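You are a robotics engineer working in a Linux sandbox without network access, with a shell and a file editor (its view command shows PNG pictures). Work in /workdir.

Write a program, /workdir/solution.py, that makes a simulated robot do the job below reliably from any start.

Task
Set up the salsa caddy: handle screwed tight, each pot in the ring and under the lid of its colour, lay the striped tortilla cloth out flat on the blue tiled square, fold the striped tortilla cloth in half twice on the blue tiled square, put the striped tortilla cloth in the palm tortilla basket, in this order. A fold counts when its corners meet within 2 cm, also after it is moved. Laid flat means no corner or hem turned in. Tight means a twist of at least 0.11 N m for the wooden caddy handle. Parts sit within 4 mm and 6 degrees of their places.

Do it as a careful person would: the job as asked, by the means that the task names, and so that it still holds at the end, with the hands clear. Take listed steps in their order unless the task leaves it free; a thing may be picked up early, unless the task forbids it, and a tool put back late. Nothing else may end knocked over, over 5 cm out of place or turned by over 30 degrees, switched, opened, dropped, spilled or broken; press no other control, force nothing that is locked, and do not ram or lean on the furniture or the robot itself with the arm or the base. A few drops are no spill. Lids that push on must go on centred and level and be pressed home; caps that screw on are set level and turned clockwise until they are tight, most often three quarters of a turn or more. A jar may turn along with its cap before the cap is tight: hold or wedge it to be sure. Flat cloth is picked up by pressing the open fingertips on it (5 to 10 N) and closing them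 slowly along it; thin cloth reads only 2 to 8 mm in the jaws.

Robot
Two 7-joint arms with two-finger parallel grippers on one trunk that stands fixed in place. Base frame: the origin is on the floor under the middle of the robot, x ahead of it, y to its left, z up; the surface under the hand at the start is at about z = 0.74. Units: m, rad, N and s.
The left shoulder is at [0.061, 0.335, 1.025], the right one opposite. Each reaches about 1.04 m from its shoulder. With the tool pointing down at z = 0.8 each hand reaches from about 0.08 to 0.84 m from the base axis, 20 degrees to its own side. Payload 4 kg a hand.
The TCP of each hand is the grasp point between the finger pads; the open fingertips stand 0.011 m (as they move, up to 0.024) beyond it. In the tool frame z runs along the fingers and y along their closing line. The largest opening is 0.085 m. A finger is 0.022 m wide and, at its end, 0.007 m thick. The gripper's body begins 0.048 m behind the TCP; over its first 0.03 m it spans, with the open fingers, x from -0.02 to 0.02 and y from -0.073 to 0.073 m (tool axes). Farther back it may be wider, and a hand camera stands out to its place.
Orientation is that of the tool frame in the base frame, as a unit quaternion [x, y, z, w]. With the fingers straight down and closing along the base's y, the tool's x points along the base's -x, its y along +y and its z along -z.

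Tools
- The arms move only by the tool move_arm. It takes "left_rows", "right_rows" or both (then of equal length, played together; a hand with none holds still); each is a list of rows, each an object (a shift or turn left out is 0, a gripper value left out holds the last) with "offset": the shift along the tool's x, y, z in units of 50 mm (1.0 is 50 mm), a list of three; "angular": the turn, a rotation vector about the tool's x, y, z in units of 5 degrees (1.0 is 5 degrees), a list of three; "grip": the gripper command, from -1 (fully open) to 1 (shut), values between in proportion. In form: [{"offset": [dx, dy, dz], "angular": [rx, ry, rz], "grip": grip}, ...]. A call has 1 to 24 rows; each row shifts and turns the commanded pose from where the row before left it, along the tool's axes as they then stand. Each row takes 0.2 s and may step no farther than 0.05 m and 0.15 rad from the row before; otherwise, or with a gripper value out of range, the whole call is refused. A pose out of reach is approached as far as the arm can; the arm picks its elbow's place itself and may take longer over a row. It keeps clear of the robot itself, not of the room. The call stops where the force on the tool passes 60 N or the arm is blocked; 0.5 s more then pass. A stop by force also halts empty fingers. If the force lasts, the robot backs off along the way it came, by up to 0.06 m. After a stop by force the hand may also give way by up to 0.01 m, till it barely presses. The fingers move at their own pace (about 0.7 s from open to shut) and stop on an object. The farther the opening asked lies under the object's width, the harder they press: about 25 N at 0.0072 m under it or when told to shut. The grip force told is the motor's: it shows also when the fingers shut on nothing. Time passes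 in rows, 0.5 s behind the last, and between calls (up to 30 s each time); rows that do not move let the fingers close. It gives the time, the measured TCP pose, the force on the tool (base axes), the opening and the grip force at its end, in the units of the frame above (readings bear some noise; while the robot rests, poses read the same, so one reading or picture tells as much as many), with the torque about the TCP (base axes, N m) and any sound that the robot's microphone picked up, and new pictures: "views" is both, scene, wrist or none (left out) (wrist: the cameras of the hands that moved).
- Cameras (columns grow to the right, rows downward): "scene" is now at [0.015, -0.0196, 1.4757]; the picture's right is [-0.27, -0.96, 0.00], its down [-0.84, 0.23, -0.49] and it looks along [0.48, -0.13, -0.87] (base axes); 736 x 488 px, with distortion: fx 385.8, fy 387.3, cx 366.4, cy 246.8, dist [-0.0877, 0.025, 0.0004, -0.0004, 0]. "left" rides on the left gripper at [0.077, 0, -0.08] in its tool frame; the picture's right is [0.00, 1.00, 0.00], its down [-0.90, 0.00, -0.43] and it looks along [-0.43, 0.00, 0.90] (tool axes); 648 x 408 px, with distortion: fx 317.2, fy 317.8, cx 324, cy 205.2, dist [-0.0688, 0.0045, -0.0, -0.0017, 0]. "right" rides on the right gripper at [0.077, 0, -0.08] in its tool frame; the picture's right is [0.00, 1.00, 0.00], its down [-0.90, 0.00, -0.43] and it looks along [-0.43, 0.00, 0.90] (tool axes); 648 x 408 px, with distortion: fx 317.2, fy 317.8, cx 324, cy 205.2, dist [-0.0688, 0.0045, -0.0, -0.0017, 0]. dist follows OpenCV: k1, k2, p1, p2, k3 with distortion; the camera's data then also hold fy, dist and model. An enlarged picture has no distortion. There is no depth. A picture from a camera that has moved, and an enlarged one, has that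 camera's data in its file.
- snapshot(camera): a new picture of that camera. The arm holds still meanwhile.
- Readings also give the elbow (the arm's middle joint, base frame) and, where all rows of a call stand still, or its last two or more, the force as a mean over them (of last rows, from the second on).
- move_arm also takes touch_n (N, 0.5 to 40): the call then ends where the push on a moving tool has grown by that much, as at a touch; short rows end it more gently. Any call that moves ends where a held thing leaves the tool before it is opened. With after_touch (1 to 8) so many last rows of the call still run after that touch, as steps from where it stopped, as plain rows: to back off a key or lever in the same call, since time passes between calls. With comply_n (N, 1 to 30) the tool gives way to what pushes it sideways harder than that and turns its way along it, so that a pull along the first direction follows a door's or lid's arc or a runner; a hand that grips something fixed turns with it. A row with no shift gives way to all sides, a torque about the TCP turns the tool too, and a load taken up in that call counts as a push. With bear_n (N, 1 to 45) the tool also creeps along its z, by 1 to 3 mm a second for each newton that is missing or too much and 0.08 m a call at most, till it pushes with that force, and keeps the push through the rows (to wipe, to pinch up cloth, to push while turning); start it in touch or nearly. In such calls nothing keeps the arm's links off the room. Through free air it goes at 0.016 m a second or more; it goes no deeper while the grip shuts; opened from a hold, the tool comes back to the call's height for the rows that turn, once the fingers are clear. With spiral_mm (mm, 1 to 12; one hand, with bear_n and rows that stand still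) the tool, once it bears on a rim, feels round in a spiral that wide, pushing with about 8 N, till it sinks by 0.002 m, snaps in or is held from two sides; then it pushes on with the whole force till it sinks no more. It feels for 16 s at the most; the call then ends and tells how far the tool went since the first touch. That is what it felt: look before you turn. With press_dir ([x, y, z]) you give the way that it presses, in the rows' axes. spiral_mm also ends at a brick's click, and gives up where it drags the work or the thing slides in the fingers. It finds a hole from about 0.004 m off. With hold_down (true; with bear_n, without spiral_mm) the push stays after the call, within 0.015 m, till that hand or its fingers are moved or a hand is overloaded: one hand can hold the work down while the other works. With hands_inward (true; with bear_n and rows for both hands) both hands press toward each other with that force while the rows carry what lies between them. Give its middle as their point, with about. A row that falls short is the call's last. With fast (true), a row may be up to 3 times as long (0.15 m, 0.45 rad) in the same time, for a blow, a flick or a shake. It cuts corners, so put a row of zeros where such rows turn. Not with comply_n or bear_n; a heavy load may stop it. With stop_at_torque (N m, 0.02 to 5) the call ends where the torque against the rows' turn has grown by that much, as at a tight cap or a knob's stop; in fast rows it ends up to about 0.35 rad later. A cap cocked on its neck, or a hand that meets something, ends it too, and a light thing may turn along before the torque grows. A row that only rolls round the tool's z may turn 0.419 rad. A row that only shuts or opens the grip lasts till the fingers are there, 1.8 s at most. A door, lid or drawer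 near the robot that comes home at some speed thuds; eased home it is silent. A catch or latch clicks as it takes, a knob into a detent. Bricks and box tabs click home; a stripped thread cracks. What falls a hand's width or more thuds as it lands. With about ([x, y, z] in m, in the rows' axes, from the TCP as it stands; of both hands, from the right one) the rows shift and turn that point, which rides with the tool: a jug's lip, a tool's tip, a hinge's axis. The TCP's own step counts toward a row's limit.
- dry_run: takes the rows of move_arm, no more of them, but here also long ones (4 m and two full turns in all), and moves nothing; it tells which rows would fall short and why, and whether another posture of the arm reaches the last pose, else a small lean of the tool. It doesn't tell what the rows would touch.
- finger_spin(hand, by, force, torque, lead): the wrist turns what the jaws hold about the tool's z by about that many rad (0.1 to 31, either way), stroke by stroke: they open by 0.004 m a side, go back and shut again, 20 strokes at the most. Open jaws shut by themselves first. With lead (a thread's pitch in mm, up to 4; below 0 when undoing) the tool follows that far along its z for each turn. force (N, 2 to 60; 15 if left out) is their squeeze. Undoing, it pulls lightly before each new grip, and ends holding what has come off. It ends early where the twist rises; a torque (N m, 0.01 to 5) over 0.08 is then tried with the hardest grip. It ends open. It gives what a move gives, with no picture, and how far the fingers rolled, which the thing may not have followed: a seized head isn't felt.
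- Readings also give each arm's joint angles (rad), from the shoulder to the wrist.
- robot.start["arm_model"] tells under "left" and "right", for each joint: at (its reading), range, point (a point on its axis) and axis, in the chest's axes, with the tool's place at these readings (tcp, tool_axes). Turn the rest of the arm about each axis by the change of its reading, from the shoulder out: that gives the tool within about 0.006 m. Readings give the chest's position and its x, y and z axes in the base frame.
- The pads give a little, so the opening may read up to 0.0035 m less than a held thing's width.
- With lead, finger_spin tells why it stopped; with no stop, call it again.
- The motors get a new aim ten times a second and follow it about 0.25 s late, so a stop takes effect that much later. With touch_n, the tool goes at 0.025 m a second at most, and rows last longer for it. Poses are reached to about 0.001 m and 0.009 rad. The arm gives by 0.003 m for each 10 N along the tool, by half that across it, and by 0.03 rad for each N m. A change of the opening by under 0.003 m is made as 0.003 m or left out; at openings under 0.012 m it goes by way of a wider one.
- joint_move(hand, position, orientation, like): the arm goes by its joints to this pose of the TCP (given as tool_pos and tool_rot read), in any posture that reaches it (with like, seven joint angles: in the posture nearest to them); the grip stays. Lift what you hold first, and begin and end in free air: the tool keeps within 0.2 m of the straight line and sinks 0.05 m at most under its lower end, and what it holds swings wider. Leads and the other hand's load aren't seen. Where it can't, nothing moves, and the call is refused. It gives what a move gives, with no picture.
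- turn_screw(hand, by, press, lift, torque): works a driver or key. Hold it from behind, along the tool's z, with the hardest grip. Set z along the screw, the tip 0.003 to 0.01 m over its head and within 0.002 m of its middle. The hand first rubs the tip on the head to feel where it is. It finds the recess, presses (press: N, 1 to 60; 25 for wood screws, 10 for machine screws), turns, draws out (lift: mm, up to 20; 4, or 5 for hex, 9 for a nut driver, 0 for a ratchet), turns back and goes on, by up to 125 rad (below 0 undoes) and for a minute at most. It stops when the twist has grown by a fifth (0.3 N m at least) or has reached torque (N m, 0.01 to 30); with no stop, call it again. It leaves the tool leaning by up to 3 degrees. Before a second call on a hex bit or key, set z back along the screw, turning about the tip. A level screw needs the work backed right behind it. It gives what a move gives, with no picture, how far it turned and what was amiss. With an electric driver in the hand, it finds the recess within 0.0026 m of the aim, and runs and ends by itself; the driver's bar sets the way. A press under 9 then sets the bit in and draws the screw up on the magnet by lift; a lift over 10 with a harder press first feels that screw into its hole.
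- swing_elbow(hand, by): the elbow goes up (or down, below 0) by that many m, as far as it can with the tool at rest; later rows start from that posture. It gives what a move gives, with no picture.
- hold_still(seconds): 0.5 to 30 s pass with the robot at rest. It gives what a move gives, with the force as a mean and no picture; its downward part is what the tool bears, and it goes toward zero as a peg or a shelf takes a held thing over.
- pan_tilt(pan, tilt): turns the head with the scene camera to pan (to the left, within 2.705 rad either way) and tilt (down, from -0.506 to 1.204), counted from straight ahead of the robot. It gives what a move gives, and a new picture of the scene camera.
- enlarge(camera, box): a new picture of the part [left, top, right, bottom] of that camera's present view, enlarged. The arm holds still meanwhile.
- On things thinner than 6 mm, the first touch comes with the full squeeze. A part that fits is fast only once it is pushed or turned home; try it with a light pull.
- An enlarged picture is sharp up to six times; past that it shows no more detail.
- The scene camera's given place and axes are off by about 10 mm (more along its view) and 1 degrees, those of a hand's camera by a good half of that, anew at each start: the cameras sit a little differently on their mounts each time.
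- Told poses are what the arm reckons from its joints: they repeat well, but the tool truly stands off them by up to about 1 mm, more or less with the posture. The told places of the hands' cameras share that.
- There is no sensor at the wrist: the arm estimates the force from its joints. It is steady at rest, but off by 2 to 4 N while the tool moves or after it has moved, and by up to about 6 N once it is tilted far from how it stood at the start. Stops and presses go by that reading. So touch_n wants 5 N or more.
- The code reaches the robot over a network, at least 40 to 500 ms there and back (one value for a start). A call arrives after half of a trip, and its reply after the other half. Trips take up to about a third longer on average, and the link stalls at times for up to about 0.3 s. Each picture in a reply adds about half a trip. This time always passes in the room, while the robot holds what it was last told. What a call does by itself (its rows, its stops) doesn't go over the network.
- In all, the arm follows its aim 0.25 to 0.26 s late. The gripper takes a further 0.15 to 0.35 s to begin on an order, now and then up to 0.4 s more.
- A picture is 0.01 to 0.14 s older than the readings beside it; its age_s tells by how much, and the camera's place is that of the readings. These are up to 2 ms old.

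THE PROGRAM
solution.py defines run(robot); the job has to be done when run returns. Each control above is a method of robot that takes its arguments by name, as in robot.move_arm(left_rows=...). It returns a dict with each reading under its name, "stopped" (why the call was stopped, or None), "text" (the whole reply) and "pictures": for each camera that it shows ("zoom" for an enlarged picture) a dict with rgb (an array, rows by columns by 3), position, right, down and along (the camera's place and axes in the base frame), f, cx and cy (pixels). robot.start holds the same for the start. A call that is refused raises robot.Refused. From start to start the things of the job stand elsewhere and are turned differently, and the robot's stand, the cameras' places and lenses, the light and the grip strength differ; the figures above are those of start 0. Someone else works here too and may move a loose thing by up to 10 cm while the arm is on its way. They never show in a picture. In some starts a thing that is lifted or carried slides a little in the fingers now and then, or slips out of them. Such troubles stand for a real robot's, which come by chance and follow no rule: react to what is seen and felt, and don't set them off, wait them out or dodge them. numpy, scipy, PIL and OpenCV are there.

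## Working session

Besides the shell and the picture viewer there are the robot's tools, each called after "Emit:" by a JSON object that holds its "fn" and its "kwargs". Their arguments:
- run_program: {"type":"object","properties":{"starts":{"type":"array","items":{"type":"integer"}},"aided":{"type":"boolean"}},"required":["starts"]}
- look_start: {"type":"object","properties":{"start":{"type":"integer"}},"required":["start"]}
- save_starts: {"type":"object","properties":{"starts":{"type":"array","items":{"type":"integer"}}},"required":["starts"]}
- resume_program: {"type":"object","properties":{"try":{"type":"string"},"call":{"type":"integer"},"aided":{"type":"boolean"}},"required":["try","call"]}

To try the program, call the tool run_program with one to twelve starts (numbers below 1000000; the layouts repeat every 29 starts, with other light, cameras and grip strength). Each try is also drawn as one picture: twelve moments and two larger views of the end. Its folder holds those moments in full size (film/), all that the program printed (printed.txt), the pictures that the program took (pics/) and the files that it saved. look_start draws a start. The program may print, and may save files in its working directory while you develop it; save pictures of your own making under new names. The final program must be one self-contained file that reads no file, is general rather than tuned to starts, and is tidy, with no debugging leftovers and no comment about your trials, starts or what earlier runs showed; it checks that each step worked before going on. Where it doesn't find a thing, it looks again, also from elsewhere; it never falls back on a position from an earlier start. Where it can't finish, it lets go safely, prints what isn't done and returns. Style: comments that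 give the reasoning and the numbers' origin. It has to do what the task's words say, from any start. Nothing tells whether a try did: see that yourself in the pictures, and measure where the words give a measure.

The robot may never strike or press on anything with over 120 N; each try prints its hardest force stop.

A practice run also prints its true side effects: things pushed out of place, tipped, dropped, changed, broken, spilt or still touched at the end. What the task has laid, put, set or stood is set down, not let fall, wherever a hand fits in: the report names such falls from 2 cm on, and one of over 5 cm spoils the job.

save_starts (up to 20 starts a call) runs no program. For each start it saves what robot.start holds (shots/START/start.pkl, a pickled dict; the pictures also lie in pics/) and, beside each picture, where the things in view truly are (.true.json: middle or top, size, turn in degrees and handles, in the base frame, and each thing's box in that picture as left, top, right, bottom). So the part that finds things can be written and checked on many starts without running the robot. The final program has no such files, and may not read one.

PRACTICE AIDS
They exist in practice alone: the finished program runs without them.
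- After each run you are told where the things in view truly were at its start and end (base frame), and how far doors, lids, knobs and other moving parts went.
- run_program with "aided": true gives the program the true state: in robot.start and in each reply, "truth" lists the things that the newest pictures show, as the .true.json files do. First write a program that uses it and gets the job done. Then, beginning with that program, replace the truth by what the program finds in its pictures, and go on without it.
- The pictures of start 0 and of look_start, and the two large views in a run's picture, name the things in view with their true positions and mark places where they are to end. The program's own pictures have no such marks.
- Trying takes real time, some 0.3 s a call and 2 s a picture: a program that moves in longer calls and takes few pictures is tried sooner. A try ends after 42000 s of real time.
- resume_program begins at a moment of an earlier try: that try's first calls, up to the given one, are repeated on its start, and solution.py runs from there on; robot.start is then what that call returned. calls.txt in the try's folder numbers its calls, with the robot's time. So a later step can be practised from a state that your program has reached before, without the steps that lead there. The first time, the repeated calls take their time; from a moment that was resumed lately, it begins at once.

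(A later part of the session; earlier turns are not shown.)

Emit:
{"fn": "run_program", "kwargs": {"starts": [198,199,200,201,202,217,219,203,204,205,206,207], "aided": true}}

```text
start 198: the program ran to its end; ended at 360 s after 172 calls; force stops 0; side effects: none; picture: runs/104_start198/film.png
truly, at the start (base frame, m): stone caddy base middle [0.603, -0.378, 0.756], turned -107.0 degrees; red salsa pot middle [0.461, -0.173, 0.765], turned 123.0 degrees; red pot lid middle [0.323, -0.286, 0.763], turned -90.0 degrees; green salsa pot middle [0.274, -0.446, 0.767], turned -102.0 degrees; green pot lid middle [0.322, -0.364, 0.763], turned -90.0 degrees; white cream pot middle [0.402, -0.365, 0.769], turned -90.0 degrees; white pot lid middle [0.323, -0.208, 0.763], turned -90.0 degrees; wooden caddy handle middle [0.392, -0.443, 0.81], turned -90.0 degrees; striped tortilla cloth middle [0.652, 0.429, 0.758], its own corners [[0.774, 0.419, 0.741], [0.714, 0.461, 0.747], [0.612, 0.415, 0.741], [0.701, 0.394, 0.767]], 20% lying open; blue tiled square top [0.465, 0.03, 0.74], turned 90.0 degrees; tortilla basket top [0.385, 0.345, 0.745], turned -89.0 degrees; purple prep board middle [0.362, -0.322, 0.744], turned -90.0 degrees; palm tortilla basket middle [0.385, 0.345, 0.76], turned -89.0 degrees
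truly, at the end (base frame, m): stone caddy base middle [0.603, -0.378, 0.756], turned -107.0 degrees; red salsa pot middle [0.461, -0.173, 0.765], turned 123.0 degrees; red pot lid middle [0.323, -0.286, 0.763], turned -90.0 degrees; green salsa pot middle [0.274, -0.446, 0.767], turned -101.0 degrees; green pot lid middle [0.322, -0.364, 0.763], turned -90.0 degrees; white cream pot middle [0.402, -0.365, 0.769], turned -90.0 degrees; white pot lid middle [0.323, -0.208, 0.763], turned -90.0 degrees; wooden caddy handle middle [0.603, -0.378, 0.825], turned -76.0 degrees; striped tortilla cloth middle [0.652, 0.429, 0.758], its own corners [[0.774, 0.419, 0.741], [0.714, 0.461, 0.747], [0.612, 0.415, 0.741], [0.701, 0.394, 0.767]], 20% lying open; blue tiled square top [0.465, 0.03, 0.74], turned 90.0 degrees; tortilla basket top [0.385, 0.345, 0.745], turned -89.0 degrees; palm tortilla basket middle [0.385, 0.345, 0.76], turned -89.0 degrees; purple prep board middle [0.362, -0.322, 0.744], turned -90.0 degrees

start 199: the program ran to its end; ended at 1631 s after 628 calls; force stops 0; side effects: tortilla cloth is still touched; picture: runs/104_start199/film.png
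truly, at the start (base frame, m): stone caddy base middle [0.652, -0.408, 0.756], turned 82.0 degrees; red salsa pot middle [0.522, -0.077, 0.761], turned 164.0 degrees; red pot lid middle [0.385, -0.339, 0.763], turned -90.0 degrees; green salsa pot middle [0.465, -0.339, 0.769], turned -90.0 degrees; green pot lid middle [0.367, -0.498, 0.763], turned -150.0 degrees; white cream pot middle [0.465, -0.417, 0.769], turned -90.0 degrees; white pot lid middle [0.385, -0.261, 0.763], turned -90.0 degrees; wooden caddy handle middle [0.455, -0.495, 0.81], turned -90.0 degrees; striped tortilla cloth middle [0.703, 0.371, 0.758], its own corners [[0.805, 0.292, 0.767], [0.737, 0.391, 0.741], [0.655, 0.374, 0.741], [0.758, 0.342, 0.77]], 18% lying open; blue tiled square top [0.515, -0.02, 0.74], turned 90.0 degrees; tortilla basket top [0.441, 0.312, 0.745], turned -96.0 degrees; purple prep board middle [0.425, -0.375, 0.744], turned -90.0 degrees; palm tortilla basket middle [0.441, 0.312, 0.76], turned -96.0 degrees
truly, at the end (base frame, m): stone caddy base middle [0.652, -0.408, 0.756], turned 82.0 degrees; red salsa pot middle [0.589, -0.399, 0.779], turned 156.0 degrees; red pot lid middle [0.589, -0.399, 0.809], turned -67.0 degrees; green salsa pot middle [0.676, -0.467, 0.779], turned -104.0 degrees; green pot lid middle [0.675, -0.467, 0.809], turned -131.0 degrees; white cream pot middle [0.691, -0.357, 0.779], turned -83.0 degrees; white pot lid middle [0.693, -0.357, 0.809], turned -102.0 degrees; wooden caddy handle middle [0.652, -0.408, 0.82], turned -73.0 degrees; striped tortilla cloth middle [0.527, -0.022, 0.745], its own corners [[0.66, -0.167, 0.741], [0.656, 0.123, 0.745], [0.363, 0.101, 0.741], [0.439, -0.117, 0.749]], 82% lying open; blue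 tiled square top [0.515, -0.02, 0.74], turned 90.0 degrees; tortilla basket top [0.441, 0.312, 0.745], turned -96.0 degrees; caddy leaflet middle [0.891, -0.096, 0.873], turned -94.0 degrees; palm tortilla basket middle [0.441, 0.312, 0.76], turned -96.0 degrees; purple prep board middle [0.425, -0.375, 0.744], turned -90.0 degrees

start 200: the program ran to its end; ended at 1297 s after 500 calls; force stops 0; side effects: none; picture: runs/104_start200/film.png
truly, at the start (base frame, m): stone caddy base middle [0.538, -0.3, 0.756], turned -88.0 degrees; red salsa pot middle [0.399, -0.078, 0.761], turned -67.0 degrees; red pot lid middle [0.285, -0.339, 0.763], turned -90.0 degrees; green salsa pot middle [0.389, -0.346, 0.769], turned -91.0 degrees; green pot lid middle [0.292, -0.442, 0.763], turned -176.0 degrees; white cream pot middle [0.365, -0.417, 0.769], turned -90.0 degrees; white pot lid middle [0.285, -0.261, 0.763], turned -90.0 degrees; wooden caddy handle middle [0.355, -0.495, 0.81], turned -90.0 degrees; striped tortilla cloth middle [0.657, 0.357, 0.758], its own corners [[0.787, 0.363, 0.766], [0.708, 0.411, 0.745], [0.613, 0.31, 0.741], [0.728, 0.324, 0.752]], 21% lying open; blue tiled square top [0.415, -0.02, 0.74], turned 90.0 degrees; tortilla basket top [0.342, 0.293, 0.745], turned -98.0 degrees; palm tortilla basket middle [0.342, 0.293, 0.76], turned -98.0 degrees; purple prep board middle [0.325, -0.375, 0.744], turned -90.0 degrees; caddy leaflet middle [0.807, -0.017, 0.873], turned -99.0 degrees
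truly, at the end (base frame, m): stone caddy base middle [0.538, -0.323, 0.756], turned -88.0 degrees; red salsa pot middle [0.602, -0.32, 0.779], turned -101.0 degrees; red pot lid middle [0.601, -0.319, 0.809], turned -86.0 degrees; green salsa pot middle [0.504, -0.269, 0.779], turned -22.0 degrees; green pot lid middle [0.504, -0.267, 0.809], turned -143.0 degrees; white cream pot middle [0.508, -0.38, 0.779], turned -83.0 degrees; white pot lid middle [0.508, -0.379, 0.809], turned -115.0 degrees; wooden caddy handle middle [0.538, -0.323, 0.82], turned -53.0 degrees; striped tortilla cloth middle [0.35, 0.3, 0.75], its own corners [[0.287, 0.38, 0.751], [0.306, 0.384, 0.751], [0.287, 0.358, 0.746], [0.288, 0.369, 0.755]], 25% lying open; blue tiled square top [0.415, -0.02, 0.74], turned 90.0 degrees; tortilla basket top [0.342, 0.293, 0.745], turned -98.0 degrees; purple prep board middle [0.325, -0.375, 0.744], turned -90.0 degrees; palm tortilla basket middle [0.342, 0.293, 0.76], turned -98.0 degrees

start 201: the program ran to its end; ended at 1645 s after 716 calls; force stops 0; side effects: spilled 5 ml or g; tortilla cloth is still touched; something was spilt; picture: runs/104_start201/film.png
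truly, at the start (base frame, m): stone caddy base middle [0.68, -0.072, 0.756], turned 96.0 degrees; red salsa pot middle [0.515, -0.111, 0.769], turned -90.0 degrees; red pot lid middle [0.42, -0.361, 0.763], turned -171.0 degrees; green salsa pot middle [0.515, -0.189, 0.769], turned -90.0 degrees; green pot lid middle [0.435, -0.267, 0.763], turned -90.0 degrees; white cream pot middle [0.566, -0.276, 0.766], turned 142.0 degrees; white pot lid middle [0.424, -0.056, 0.759], turned -80.0 degrees; wooden caddy handle middle [0.505, -0.345, 0.81], turned -90.0 degrees; striped tortilla cloth middle [0.806, 0.51, 0.759], its own corners [[0.893, 0.437, 0.745], [0.861, 0.518, 0.741], [0.799, 0.526, 0.777], [0.853, 0.456, 0.788]], 20% lying open; blue tiled square top [0.565, 0.13, 0.74], turned 90.0 degrees; tortilla basket top [0.497, 0.453, 0.745], turned -94.0 degrees; palm tortilla basket middle [0.497, 0.453, 0.76], turned -94.0 degrees; purple prep board middle [0.475, -0.225, 0.744], turned -90.0 degrees
truly, at the end (base frame, m): stone caddy base middle [0.681, -0.116, 0.756], turned 97.0 degrees; red salsa pot middle [0.617, -0.124, 0.779], turned -66.0 degrees; red pot lid middle [0.615, -0.125, 0.809], turned -117.0 degrees; green salsa pot middle [0.719, -0.167, 0.779], turned -91.0 degrees; green pot lid middle [0.719, -0.168, 0.809], turned -83.0 degrees; white cream pot middle [0.706, -0.056, 0.779], turned -149.0 degrees; white pot lid middle [0.708, -0.062, 0.818], turned -120.0 degrees; wooden caddy handle middle [0.681, -0.116, 0.82], turned -62.0 degrees; striped tortilla cloth middle [0.587, 0.15, 0.749], its own corners [[0.472, -0.003, 0.769], [0.469, 0.283, 0.762], [0.698, 0.299, 0.741], [0.732, 0.01, 0.741]], 86% lying open; blue tiled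 square top [0.565, 0.13, 0.74], turned 90.0 degrees; tortilla basket top [0.497, 0.453, 0.745], turned -94.0 degrees; palm tortilla basket middle [0.497, 0.453, 0.76], turned -94.0 degrees; purple prep board middle [0.475, -0.225, 0.744], turned -90.0 degrees; caddy leaflet middle [0.929, -0.037, 0.873], turned -94.0 degrees

start 202: the program ran to its end; ended at 1114 s after 446 calls; force stops 0; side effects: spilled 3 ml or g; something was spilt; picture: runs/104_start202/film.png
truly, at the start (base frame, m): stone caddy base middle [0.635, -0.27, 0.756], turned -90.0 degrees; red salsa pot middle [0.493, -0.187, 0.769], turned 5.0 degrees; red pot lid middle [0.353, -0.262, 0.763], turned -70.0 degrees; green salsa pot middle [0.465, -0.289, 0.769], turned -90.0 degrees; green pot lid middle [0.375, -0.348, 0.763], turned -81.0 degrees; white cream pot middle [0.389, -0.489, 0.766], turned -104.0 degrees; white pot lid middle [0.372, -0.092, 0.755], turned 37.0 degrees; wooden caddy handle middle [0.455, -0.445, 0.81], turned -90.0 degrees; striped tortilla cloth middle [0.684, 0.353, 0.757], its own corners [[0.802, 0.329, 0.757], [0.739, 0.41, 0.741], [0.652, 0.328, 0.763], [0.719, 0.293, 0.741]], 22% lying open; blue tiled square top [0.515, 0.03, 0.74], turned 90.0 degrees; tortilla basket top [0.449, 0.354, 0.745], turned -87.0 degrees; palm tortilla basket middle [0.449, 0.354, 0.76], turned -87.0 degrees; purple prep board middle [0.425, -0.325, 0.744], turned -90.0 degrees
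truly, at the end (base frame, m): stone caddy base middle [0.635, -0.27, 0.756], turned -90.0 degrees; red salsa pot middle [0.699, -0.27, 0.779], turned -8.0 degrees; red pot lid middle [0.699, -0.27, 0.809], turned -77.0 degrees; green salsa pot middle [0.603, -0.214, 0.779], turned -85.0 degrees; green pot lid middle [0.603, -0.213, 0.809], turned -67.0 degrees; white cream pot middle [0.603, -0.325, 0.779], turned -136.0 degrees; white pot lid middle [0.608, -0.32, 0.814], turned -13.0 degrees; wooden caddy handle middle [0.635, -0.27, 0.82], turned -65.0 degrees; striped tortilla cloth middle [0.453, 0.356, 0.75], its own corners [[0.385, 0.427, 0.746], [0.383, 0.419, 0.748], [0.38, 0.42, 0.748], [0.43, 0.415, 0.758]], 25% lying open; blue tiled square top [0.515, 0.03, 0.74], turned 90.0 degrees; tortilla basket top [0.449, 0.354, 0.745], turned -87.0 degrees; palm tortilla basket middle [0.449, 0.354, 0.76], turned -87.0 degrees; purple prep board middle [0.425, -0.325, 0.744], turned -90.0 degrees

start 217: the program ran to its end; ended at 2025 s after 824 calls; force stops 0; side effects: tortilla cloth is still touched; picture: runs/104_start217/film.png
truly, at the start (base frame, m): stone caddy base middle [0.559, -0.22, 0.756], turned -84.0 degrees; red salsa pot middle [0.363, -0.186, 0.769], turned 141.0 degrees; red pot lid middle [0.283, -0.288, 0.763], turned -88.0 degrees; green salsa pot middle [0.275, -0.47, 0.769], turned 65.0 degrees; green pot lid middle [0.285, -0.366, 0.763], turned -88.0 degrees; white cream pot middle [0.365, -0.363, 0.769], turned -88.0 degrees; white pot lid middle [0.28, -0.21, 0.763], turned -88.0 degrees; wooden caddy handle middle [0.357, -0.442, 0.81], turned -88.0 degrees; striped tortilla cloth middle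 [0.605, 0.383, 0.756], its own corners [[0.729, 0.35, 0.766], [0.675, 0.429, 0.743], [0.564, 0.349, 0.747], [0.629, 0.351, 0.747]], 24% lying open; blue tiled square top [0.415, 0.03, 0.74], turned 90.0 degrees; tortilla basket top [0.34, 0.361, 0.745], turned -88.0 degrees; palm tortilla basket middle [0.34, 0.361, 0.76], turned -88.0 degrees; purple prep board middle [0.324, -0.322, 0.744], turned -88.0 degrees; caddy leaflet middle [0.821, -0.075, 0.873], turned -90.0 degrees
truly, at the end (base frame, m): stone caddy base middle [0.559, -0.264, 0.756], turned -84.0 degrees; red salsa pot middle [0.623, -0.258, 0.779], turned 119.0 degrees; red pot lid middle [0.622, -0.258, 0.809], turned -92.0 degrees; green salsa pot middle [0.52, -0.213, 0.779], turned 107.0 degrees; green pot lid middle [0.52, -0.213, 0.809], turned -67.0 degrees; white cream pot middle [0.533, -0.322, 0.779], turned -82.0 degrees; white pot lid middle [0.532, -0.322, 0.809], turned -122.0 degrees; wooden caddy handle middle [0.559, -0.264, 0.82], turned -51.0 degrees; striped tortilla cloth middle [0.311, 0.031, 0.767], its own corners [[0.408, 0.175, 0.801], [0.412, -0.113, 0.805], [0.176, -0.112, 0.724], [0.182, 0.163, 0.735]], 78% lying open; blue tiled square top [0.415, 0.03, 0.74], turned 90.0 degrees; tortilla basket top [0.34, 0.361, 0.745], turned -88.0 degrees; palm tortilla basket middle [0.34, 0.361, 0.76], turned -88.0 degrees; purple prep board middle [0.324, -0.322, 0.744], turned -88.0 degrees; caddy leaflet middle [0.821, -0.075, 0.873], turned -90.0 degrees

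start 219: the program ran to its end; ended at 1638 s after 683 calls; force stops 0; side effects: tortilla cloth is still touched; picture: runs/104_start219/film.png
truly, at the start (base frame, m): stone caddy base middle [0.585, -0.22, 0.756], turned -90.0 degrees; red salsa pot middle [0.423, -0.136, 0.769], turned -94.0 degrees; red pot lid middle [0.322, -0.246, 0.763], turned -91.0 degrees; green salsa pot middle [0.402, -0.247, 0.769], turned -91.0 degrees; green pot lid middle [0.276, -0.32, 0.762], turned -172.0 degrees; white cream pot middle [0.401, -0.325, 0.769], turned -91.0 degrees; white pot lid middle [0.323, -0.168, 0.763], turned -91.0 degrees; wooden caddy handle middle [0.39, -0.403, 0.81], turned -91.0 degrees; striped tortilla cloth middle [0.668, 0.474, 0.757], its own corners [[0.78, 0.442, 0.75], [0.714, 0.498, 0.742], [0.664, 0.479, 0.771], [0.723, 0.442, 0.779]], 20% lying open; blue tiled square top [0.465, 0.08, 0.74], turned 90.0 degrees; tortilla basket top [0.393, 0.397, 0.745], turned -87.0 degrees; palm tortilla basket middle [0.393, 0.397, 0.76], turned -87.0 degrees; purple prep board middle [0.362, -0.283, 0.744], turned -91.0 degrees
truly, at the end (base frame, m): stone caddy base middle [0.585, -0.22, 0.756], turned -90.0 degrees; red salsa pot middle [0.649, -0.22, 0.779], turned -110.0 degrees; red pot lid middle [0.647, -0.219, 0.809], turned -97.0 degrees; green salsa pot middle [0.553, -0.164, 0.779], turned -87.0 degrees; green pot lid middle [0.552, -0.163, 0.809], turned -159.0 degrees; white cream pot middle [0.553, -0.275, 0.779], turned -85.0 degrees; white pot lid middle [0.552, -0.275, 0.809], turned -117.0 degrees; wooden caddy handle middle [0.585, -0.22, 0.82], turned -62.0 degrees; striped tortilla cloth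 middle [0.322, -0.003, 1.018], its own corners [[0.329, 0.028, 0.924], [0.313, -0.061, 0.866], [0.259, 0.037, 0.936], [0.275, 0.048, 1.055]], 13% lying open; blue tiled square top [0.465, 0.08, 0.74], turned 90.0 degrees; tortilla basket top [0.393, 0.397, 0.745], turned -87.0 degrees; purple prep board middle [0.362, -0.282, 0.744], turned -91.0 degrees

start 203: the program ran to its end; ended at 1410 s after 632 calls; force stops 0; side effects: spilled 25 ml or g; something was spilt; picture: runs/104_start203/film.png
truly, at the start (base frame, m): stone caddy base middle [0.563, -0.408, 0.756], turned 4.0 degrees; red salsa pot middle [0.414, -0.244, 0.761], turned 5.0 degrees; red pot lid middle [0.285, -0.439, 0.763], turned -90.0 degrees; green salsa pot middle [0.365, -0.439, 0.769], turned -90.0 degrees; white cream pot middle [0.365, -0.517, 0.769], turned -90.0 degrees; white pot lid middle [0.285, -0.361, 0.763], turned -90.0 degrees; wooden caddy handle middle [0.355, -0.595, 0.81], turned -90.0 degrees; striped tortilla cloth middle [0.601, 0.256, 0.756], its own corners [[0.724, 0.293, 0.741], [0.649, 0.309, 0.747], [0.539, 0.191, 0.741], [0.668, 0.25, 0.782]], 25% lying open; blue tiled square top [0.415, -0.12, 0.74], turned 90.0 degrees; tortilla basket top [0.35, 0.185, 0.745], turned -90.0 degrees; purple prep board middle [0.325, -0.475, 0.744], turned -90.0 degrees; palm tortilla basket middle [0.35, 0.185, 0.76], turned -90.0 degrees; caddy leaflet middle [0.804, -0.155, 0.873], turned -94.0 degrees
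truly, at the end (base frame, m): stone caddy base middle [0.553, -0.429, 0.756], turned 4.0 degrees; red salsa pot middle [0.549, -0.365, 0.779], turned -11.0 degrees; red pot lid middle [0.549, -0.365, 0.809], turned -54.0 degrees; green salsa pot middle [0.501, -0.465, 0.779], turned -124.0 degrees; green pot lid middle [0.502, -0.463, 0.809], turned -58.0 degrees; white cream pot middle [0.611, -0.457, 0.779], turned -68.0 degrees; white pot lid middle [0.61, -0.456, 0.809], turned -97.0 degrees; wooden caddy handle middle [0.553, -0.429, 0.82], turned -52.0 degrees; striped tortilla cloth middle [0.376, -0.123, 0.743], its own corners [[0.254, 0.025, 0.744], [0.521, 0.02, 0.743], [0.52, -0.273, 0.744], [0.241, -0.246, 0.741]], 93% lying open; blue tiled square top [0.415, -0.12, 0.74], turned 90.0 degrees; tortilla basket top [0.35, 0.185, 0.745], turned -90.0 degrees; purple prep board middle [0.325, -0.475, 0.744], turned -90.0 degrees; caddy leaflet middle [0.804, -0.155, 0.873], turned -94.0 degrees

start 204: the program ran to its end; ended at 1653 s after 671 calls; force stops 0; side effects: tortilla cloth is still touched; picture: runs/104_start204/film.png
truly, at the start (base frame, m): stone caddy base middle [0.604, -0.281, 0.756], turned -3.0 degrees; red salsa pot middle [0.434, -0.077, 0.761], turned 110.0 degrees; red pot lid middle [0.338, -0.29, 0.763], turned -90.0 degrees; green salsa pot middle [0.418, -0.29, 0.769], turned -90.0 degrees; green pot lid middle [0.336, -0.416, 0.763], turned -102.0 degrees; white cream pot middle [0.418, -0.368, 0.769], turned -90.0 degrees; white pot lid middle [0.335, -0.157, 0.759], turned 162.0 degrees; wooden caddy handle middle [0.408, -0.446, 0.81], turned -90.0 degrees; striped tortilla cloth middle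 [0.663, 0.351, 0.757], its own corners [[0.782, 0.315, 0.76], [0.719, 0.388, 0.741], [0.617, 0.327, 0.741], [0.693, 0.314, 0.763]], 20% lying open; blue tiled square top [0.465, 0.03, 0.74], turned 90.0 degrees; tortilla basket top [0.4, 0.335, 0.745], turned -90.0 degrees; palm tortilla basket middle [0.4, 0.335, 0.76], turned -90.0 degrees; purple prep board middle [0.378, -0.326, 0.744], turned -90.0 degrees; caddy leaflet middle [0.835, 0.077, 0.873], turned -107.0 degrees
truly, at the end (base frame, m): stone caddy base middle [0.604, -0.282, 0.756], turned -3.0 degrees; red salsa pot middle [0.607, -0.217, 0.779], turned 88.0 degrees; red pot lid middle [0.607, -0.218, 0.809], turned -57.0 degrees; green salsa pot middle [0.547, -0.311, 0.779], turned -123.0 degrees; green pot lid middle [0.549, -0.311, 0.809], turned -109.0 degrees; wooden caddy handle middle [0.604, -0.282, 0.82], turned -67.0 degrees; striped tortilla cloth middle [0.401, 0.008, 0.759], its own corners [[0.443, 0.101, 0.77], [0.379, 0.182, 0.757], [0.362, -0.105, 0.754], [0.369, -0.139, 0.754]], 27% lying open; blue tiled square top [0.465, 0.03, 0.74], turned 90.0 degrees; tortilla basket top [0.4, 0.335, 0.745], turned -90.0 degrees; palm tortilla basket middle [0.4, 0.335, 0.76], turned -90.0 degrees; purple prep board middle [0.378, -0.326, 0.744], turned -90.0 degrees; caddy leaflet middle [0.835, 0.077, 0.873], turned -107.0 degrees

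start 205: the program ran to its end; ended at 1839 s after 822 calls; force stops 0; side effects: tortilla cloth is still touched; picture: runs/104_start205/film.png
truly, at the start (base frame, m): stone caddy base middle [0.68, -0.2, 0.756], turned -94.0 degrees; red salsa pot middle [0.507, -0.11, 0.761], turned -75.0 degrees; red pot lid middle [0.435, -0.289, 0.763], turned -90.0 degrees; green salsa pot middle [0.515, -0.289, 0.769], turned -90.0 degrees; green pot lid middle [0.425, -0.444, 0.763], turned 145.0 degrees; white cream pot middle [0.515, -0.367, 0.769], turned -90.0 degrees; white pot lid middle [0.435, -0.211, 0.763], turned -90.0 degrees; wooden caddy handle middle [0.505, -0.445, 0.81], turned -90.0 degrees; striped tortilla cloth middle [0.771, 0.461, 0.759], its own corners [[0.881, 0.42, 0.748], [0.832, 0.488, 0.741], [0.751, 0.454, 0.775], [0.818, 0.415, 0.77]], 18% lying open; blue tiled square top [0.565, 0.03, 0.74], turned 90.0 degrees; tortilla basket top [0.481, 0.368, 0.745], turned -86.0 degrees; palm tortilla basket middle [0.481, 0.368, 0.76], turned -86.0 degrees; purple prep board middle [0.475, -0.325, 0.744], turned -90.0 degrees
truly, at the end (base frame, m): stone caddy base middle [0.68, -0.244, 0.756], turned -94.0 degrees; red salsa pot middle [0.743, -0.248, 0.779], turned -97.0 degrees; red pot lid middle [0.743, -0.247, 0.809], turned -89.0 degrees; green salsa pot middle [0.651, -0.187, 0.779], turned -93.0 degrees; green pot lid middle [0.651, -0.185, 0.809], turned 175.0 degrees; white cream pot middle [0.644, -0.297, 0.779], turned -83.0 degrees; white pot lid middle [0.644, -0.297, 0.809], turned -105.0 degrees; wooden caddy handle middle [0.68, -0.244, 0.82], turned -60.0 degrees; striped tortilla cloth middle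 [0.461, 0.044, 0.768], its own corners [[0.335, -0.103, 0.718], [0.333, 0.174, 0.735], [0.567, 0.191, 0.812], [0.575, -0.09, 0.804]], 77% lying open; blue tiled square top [0.565, 0.03, 0.74], turned 90.0 degrees; tortilla basket top [0.481, 0.368, 0.745], turned -86.0 degrees; palm tortilla basket middle [0.481, 0.368, 0.76], turned -86.0 degrees; purple prep board middle [0.475, -0.325, 0.744], turned -90.0 degrees; caddy leaflet middle [0.96, -0.07, 0.873], turned -100.0 degrees

start 206: the program ran to its end; ended at 1907 s after 822 calls; force stops 0; side effects: none; picture: runs/104_start206/film.png
truly, at the start (base frame, m): stone caddy base middle [0.649, -0.349, 0.756], turned 90.0 degrees; red salsa pot middle [0.471, -0.078, 0.761], turned 161.0 degrees; red pot lid middle [0.385, -0.339, 0.763], turned -90.0 degrees; green salsa pot middle [0.465, -0.339, 0.769], turned -90.0 degrees; green pot lid middle [0.359, -0.446, 0.763], turned 170.0 degrees; white cream pot middle [0.465, -0.417, 0.769], turned -90.0 degrees; white pot lid middle [0.385, -0.261, 0.763], turned -90.0 degrees; wooden caddy handle middle [0.455, -0.495, 0.81], turned -90.0 degrees; striped tortilla cloth middle [0.701, 0.341, 0.756], its own corners [[0.821, 0.385, 0.741], [0.744, 0.398, 0.747], [0.66, 0.312, 0.741], [0.761, 0.293, 0.741]], 24% lying open; blue tiled square top [0.515, -0.02, 0.74], turned 90.0 degrees; tortilla basket top [0.445, 0.289, 0.745], turned -88.0 degrees; palm tortilla basket middle [0.445, 0.289, 0.76], turned -88.0 degrees; purple prep board middle [0.425, -0.375, 0.744], turned -90.0 degrees
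truly, at the end (base frame, m): stone caddy base middle [0.649, -0.349, 0.756], turned 90.0 degrees; red salsa pot middle [0.584, -0.349, 0.779], turned 101.0 degrees; red pot lid middle [0.585, -0.349, 0.809], turned -119.0 degrees; green salsa pot middle [0.68, -0.404, 0.779], turned -99.0 degrees; green pot lid middle [0.679, -0.402, 0.809], turned -177.0 degrees; white cream pot middle [0.68, -0.293, 0.779], turned -75.0 degrees; white pot lid middle [0.68, -0.294, 0.809], turned -94.0 degrees; wooden caddy handle middle [0.649, -0.349, 0.82], turned -67.0 degrees; striped tortilla cloth middle [0.553, -0.028, 0.742], its own corners [[0.41, 0.12, 0.747], [0.414, -0.17, 0.741], [0.647, -0.177, 0.745], [0.644, 0.116, 0.75]], 87% lying open; blue tiled square top [0.515, -0.02, 0.74], turned 90.0 degrees; tortilla basket top [0.445, 0.289, 0.745], turned -88.0 degrees; palm tortilla basket middle [0.445, 0.289, 0.76], turned -88.0 degrees; caddy leaflet middle [0.905, -0.088, 0.873], turned -77.0 degrees; purple prep board middle [0.425, -0.375, 0.744], turned -90.0 degrees

start 207: the program ran to its end; ended at 1795 s after 735 calls; force stops 0; side effects: none; picture: runs/104_start207/film.png
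truly, at the start (base frame, m): stone caddy base middle [0.673, -0.261, 0.756], turned -93.0 degrees; red salsa pot middle [0.548, -0.076, 0.761], turned -137.0 degrees; red pot lid middle [0.435, -0.289, 0.763], turned -90.0 degrees; green salsa pot middle [0.515, -0.289, 0.769], turned -90.0 degrees; green pot lid middle [0.428, -0.444, 0.763], turned -164.0 degrees; white cream pot middle [0.515, -0.367, 0.769], turned -90.0 degrees; white pot lid middle [0.435, -0.211, 0.763], turned -90.0 degrees; wooden caddy handle middle [0.505, -0.445, 0.81], turned -90.0 degrees; striped tortilla cloth middle [0.747, 0.413, 0.755], its own corners [[0.855, 0.372, 0.742], [0.818, 0.455, 0.744], [0.673, 0.36, 0.741], [0.771, 0.386, 0.757]], 23% lying open; blue tiled square top [0.565, 0.03, 0.74], turned 90.0 degrees; tortilla basket top [0.481, 0.359, 0.745], turned -85.0 degrees; palm tortilla basket middle [0.481, 0.359, 0.76], turned -85.0 degrees; purple prep board middle [0.475, -0.325, 0.744], turned -90.0 degrees
truly, at the end (base frame, m): stone caddy base middle [0.673, -0.261, 0.756], turned -93.0 degrees; red salsa pot middle [0.737, -0.264, 0.779], turned -157.0 degrees; red pot lid middle [0.736, -0.265, 0.809], turned -93.0 degrees; green salsa pot middle [0.644, -0.205, 0.779], turned -26.0 degrees; green pot lid middle [0.643, -0.204, 0.809], turned -133.0 degrees; white cream pot middle [0.638, -0.315, 0.779], turned -79.0 degrees; white pot lid middle [0.638, -0.315, 0.809], turned -104.0 degrees; wooden caddy handle middle [0.673, -0.261, 0.82], turned -65.0 degrees; striped tortilla cloth middle [0.576, 0.025, 0.742], its own corners [[0.425, -0.116, 0.745], [0.452, 0.149, 0.743], [0.719, 0.171, 0.741], [0.72, -0.116, 0.741]], 93% lying open; blue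 tiled square top [0.565, 0.03, 0.74], turned 90.0 degrees; tortilla basket top [0.481, 0.359, 0.745], turned -85.0 degrees; palm tortilla basket middle [0.481, 0.359, 0.76], turned -85.0 degrees; purple prep board middle [0.475, -0.325, 0.744], turned -90.0 degrees
```

```bash
cd /workdir/dev; wc -l src/*.py; ls; ls -d ../runs/104* 2>/dev/null | head -20; ls -d runs/104* 2>/dev/null | head
```

```text
  150 src/00_head.py
  148 src/10_camera.py
  194 src/20_motion.py
  237 src/30_parts.py
  311 src/40_caddy.py
  228 src/50_sheet.py
  172 src/55_grip.py
  371 src/60_cloth.py
   53 src/90_main.py
 1864 total
a1.py
a2.py
a3.py
a4.py
a5.py
aa.py
bk.py
build.py
bv.py
c0.py
common.py
dbg.py
dg.py
e1.py
e2.py
e3.py
e87.py
ed.py
f1.py
f2.py
fk.py
fl.py
folds.py
full.py
fv.py
ga.py
gb.py
hang.py
ids.py
jl.py
kin.py
kinks.py
last.sh
lk.py
ln.py
logs.py
looks.py
lz.py
mock.py
montage.py
pa.py
pb.py
pe.py
pf.py
pk.py
pm.py
pt.py
pz.py
res.py
resumed.py
riv.py
ro.sh
rq.sh
rs.sh
rv.py
rz.py
seq.py
sh.sh
sol.py
src
src_066
src_077
src_083
src_086
src_091
src_092
src_099
src_102
src_104
t.py
t1.py
t2.py
t_b.py
t_b2.py
t_base.py
t_base2.py
t_c0.py
t_c1.py
t_c2.py
t_c3.py
t_cal.py
t_cal2.py
t_cal3.py
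t_col.py
t_diag.py
t_edge.py
t_hold.py
t_in.py
t_l2.py
t_lay.py
t_mock.py
t_prof.py
t_rim.py
t_rim2.py
t_room.py
t_slide.py
t_v.py
tr.py
tv.py
v1.py
v2.py
v3.py
v4.py
v5.py
v6.py
var.py
vars.py
w1.py
w2.py
w3.py
w4.py
w5.py
w6.py
w7.py
w8.py
x1.py
x2.py
x3.py
xlib.py
y1.py
y2.py
y3.py
y4.py
y5.py
y6.py
y7.py
z1.py
z10.py
z11.py
z12.py
z13.py
z14.py
z15.py
z16.py
z17.py
z18.py
z2.py
z3.py
z4.py
z5.py
z6.py
z7.py
z8.py
z8r.py
z9.py
zm.py
zo.py
zz.py
../runs/104_start198
../runs/104_start199
../runs/104_start200
../runs/104_start201
../runs/104_start202
../runs/104_start203
../runs/104_start204
../runs/104_start205
../runs/104_start206
../runs/104_start207
../runs/104_start217
../runs/104_start219
```

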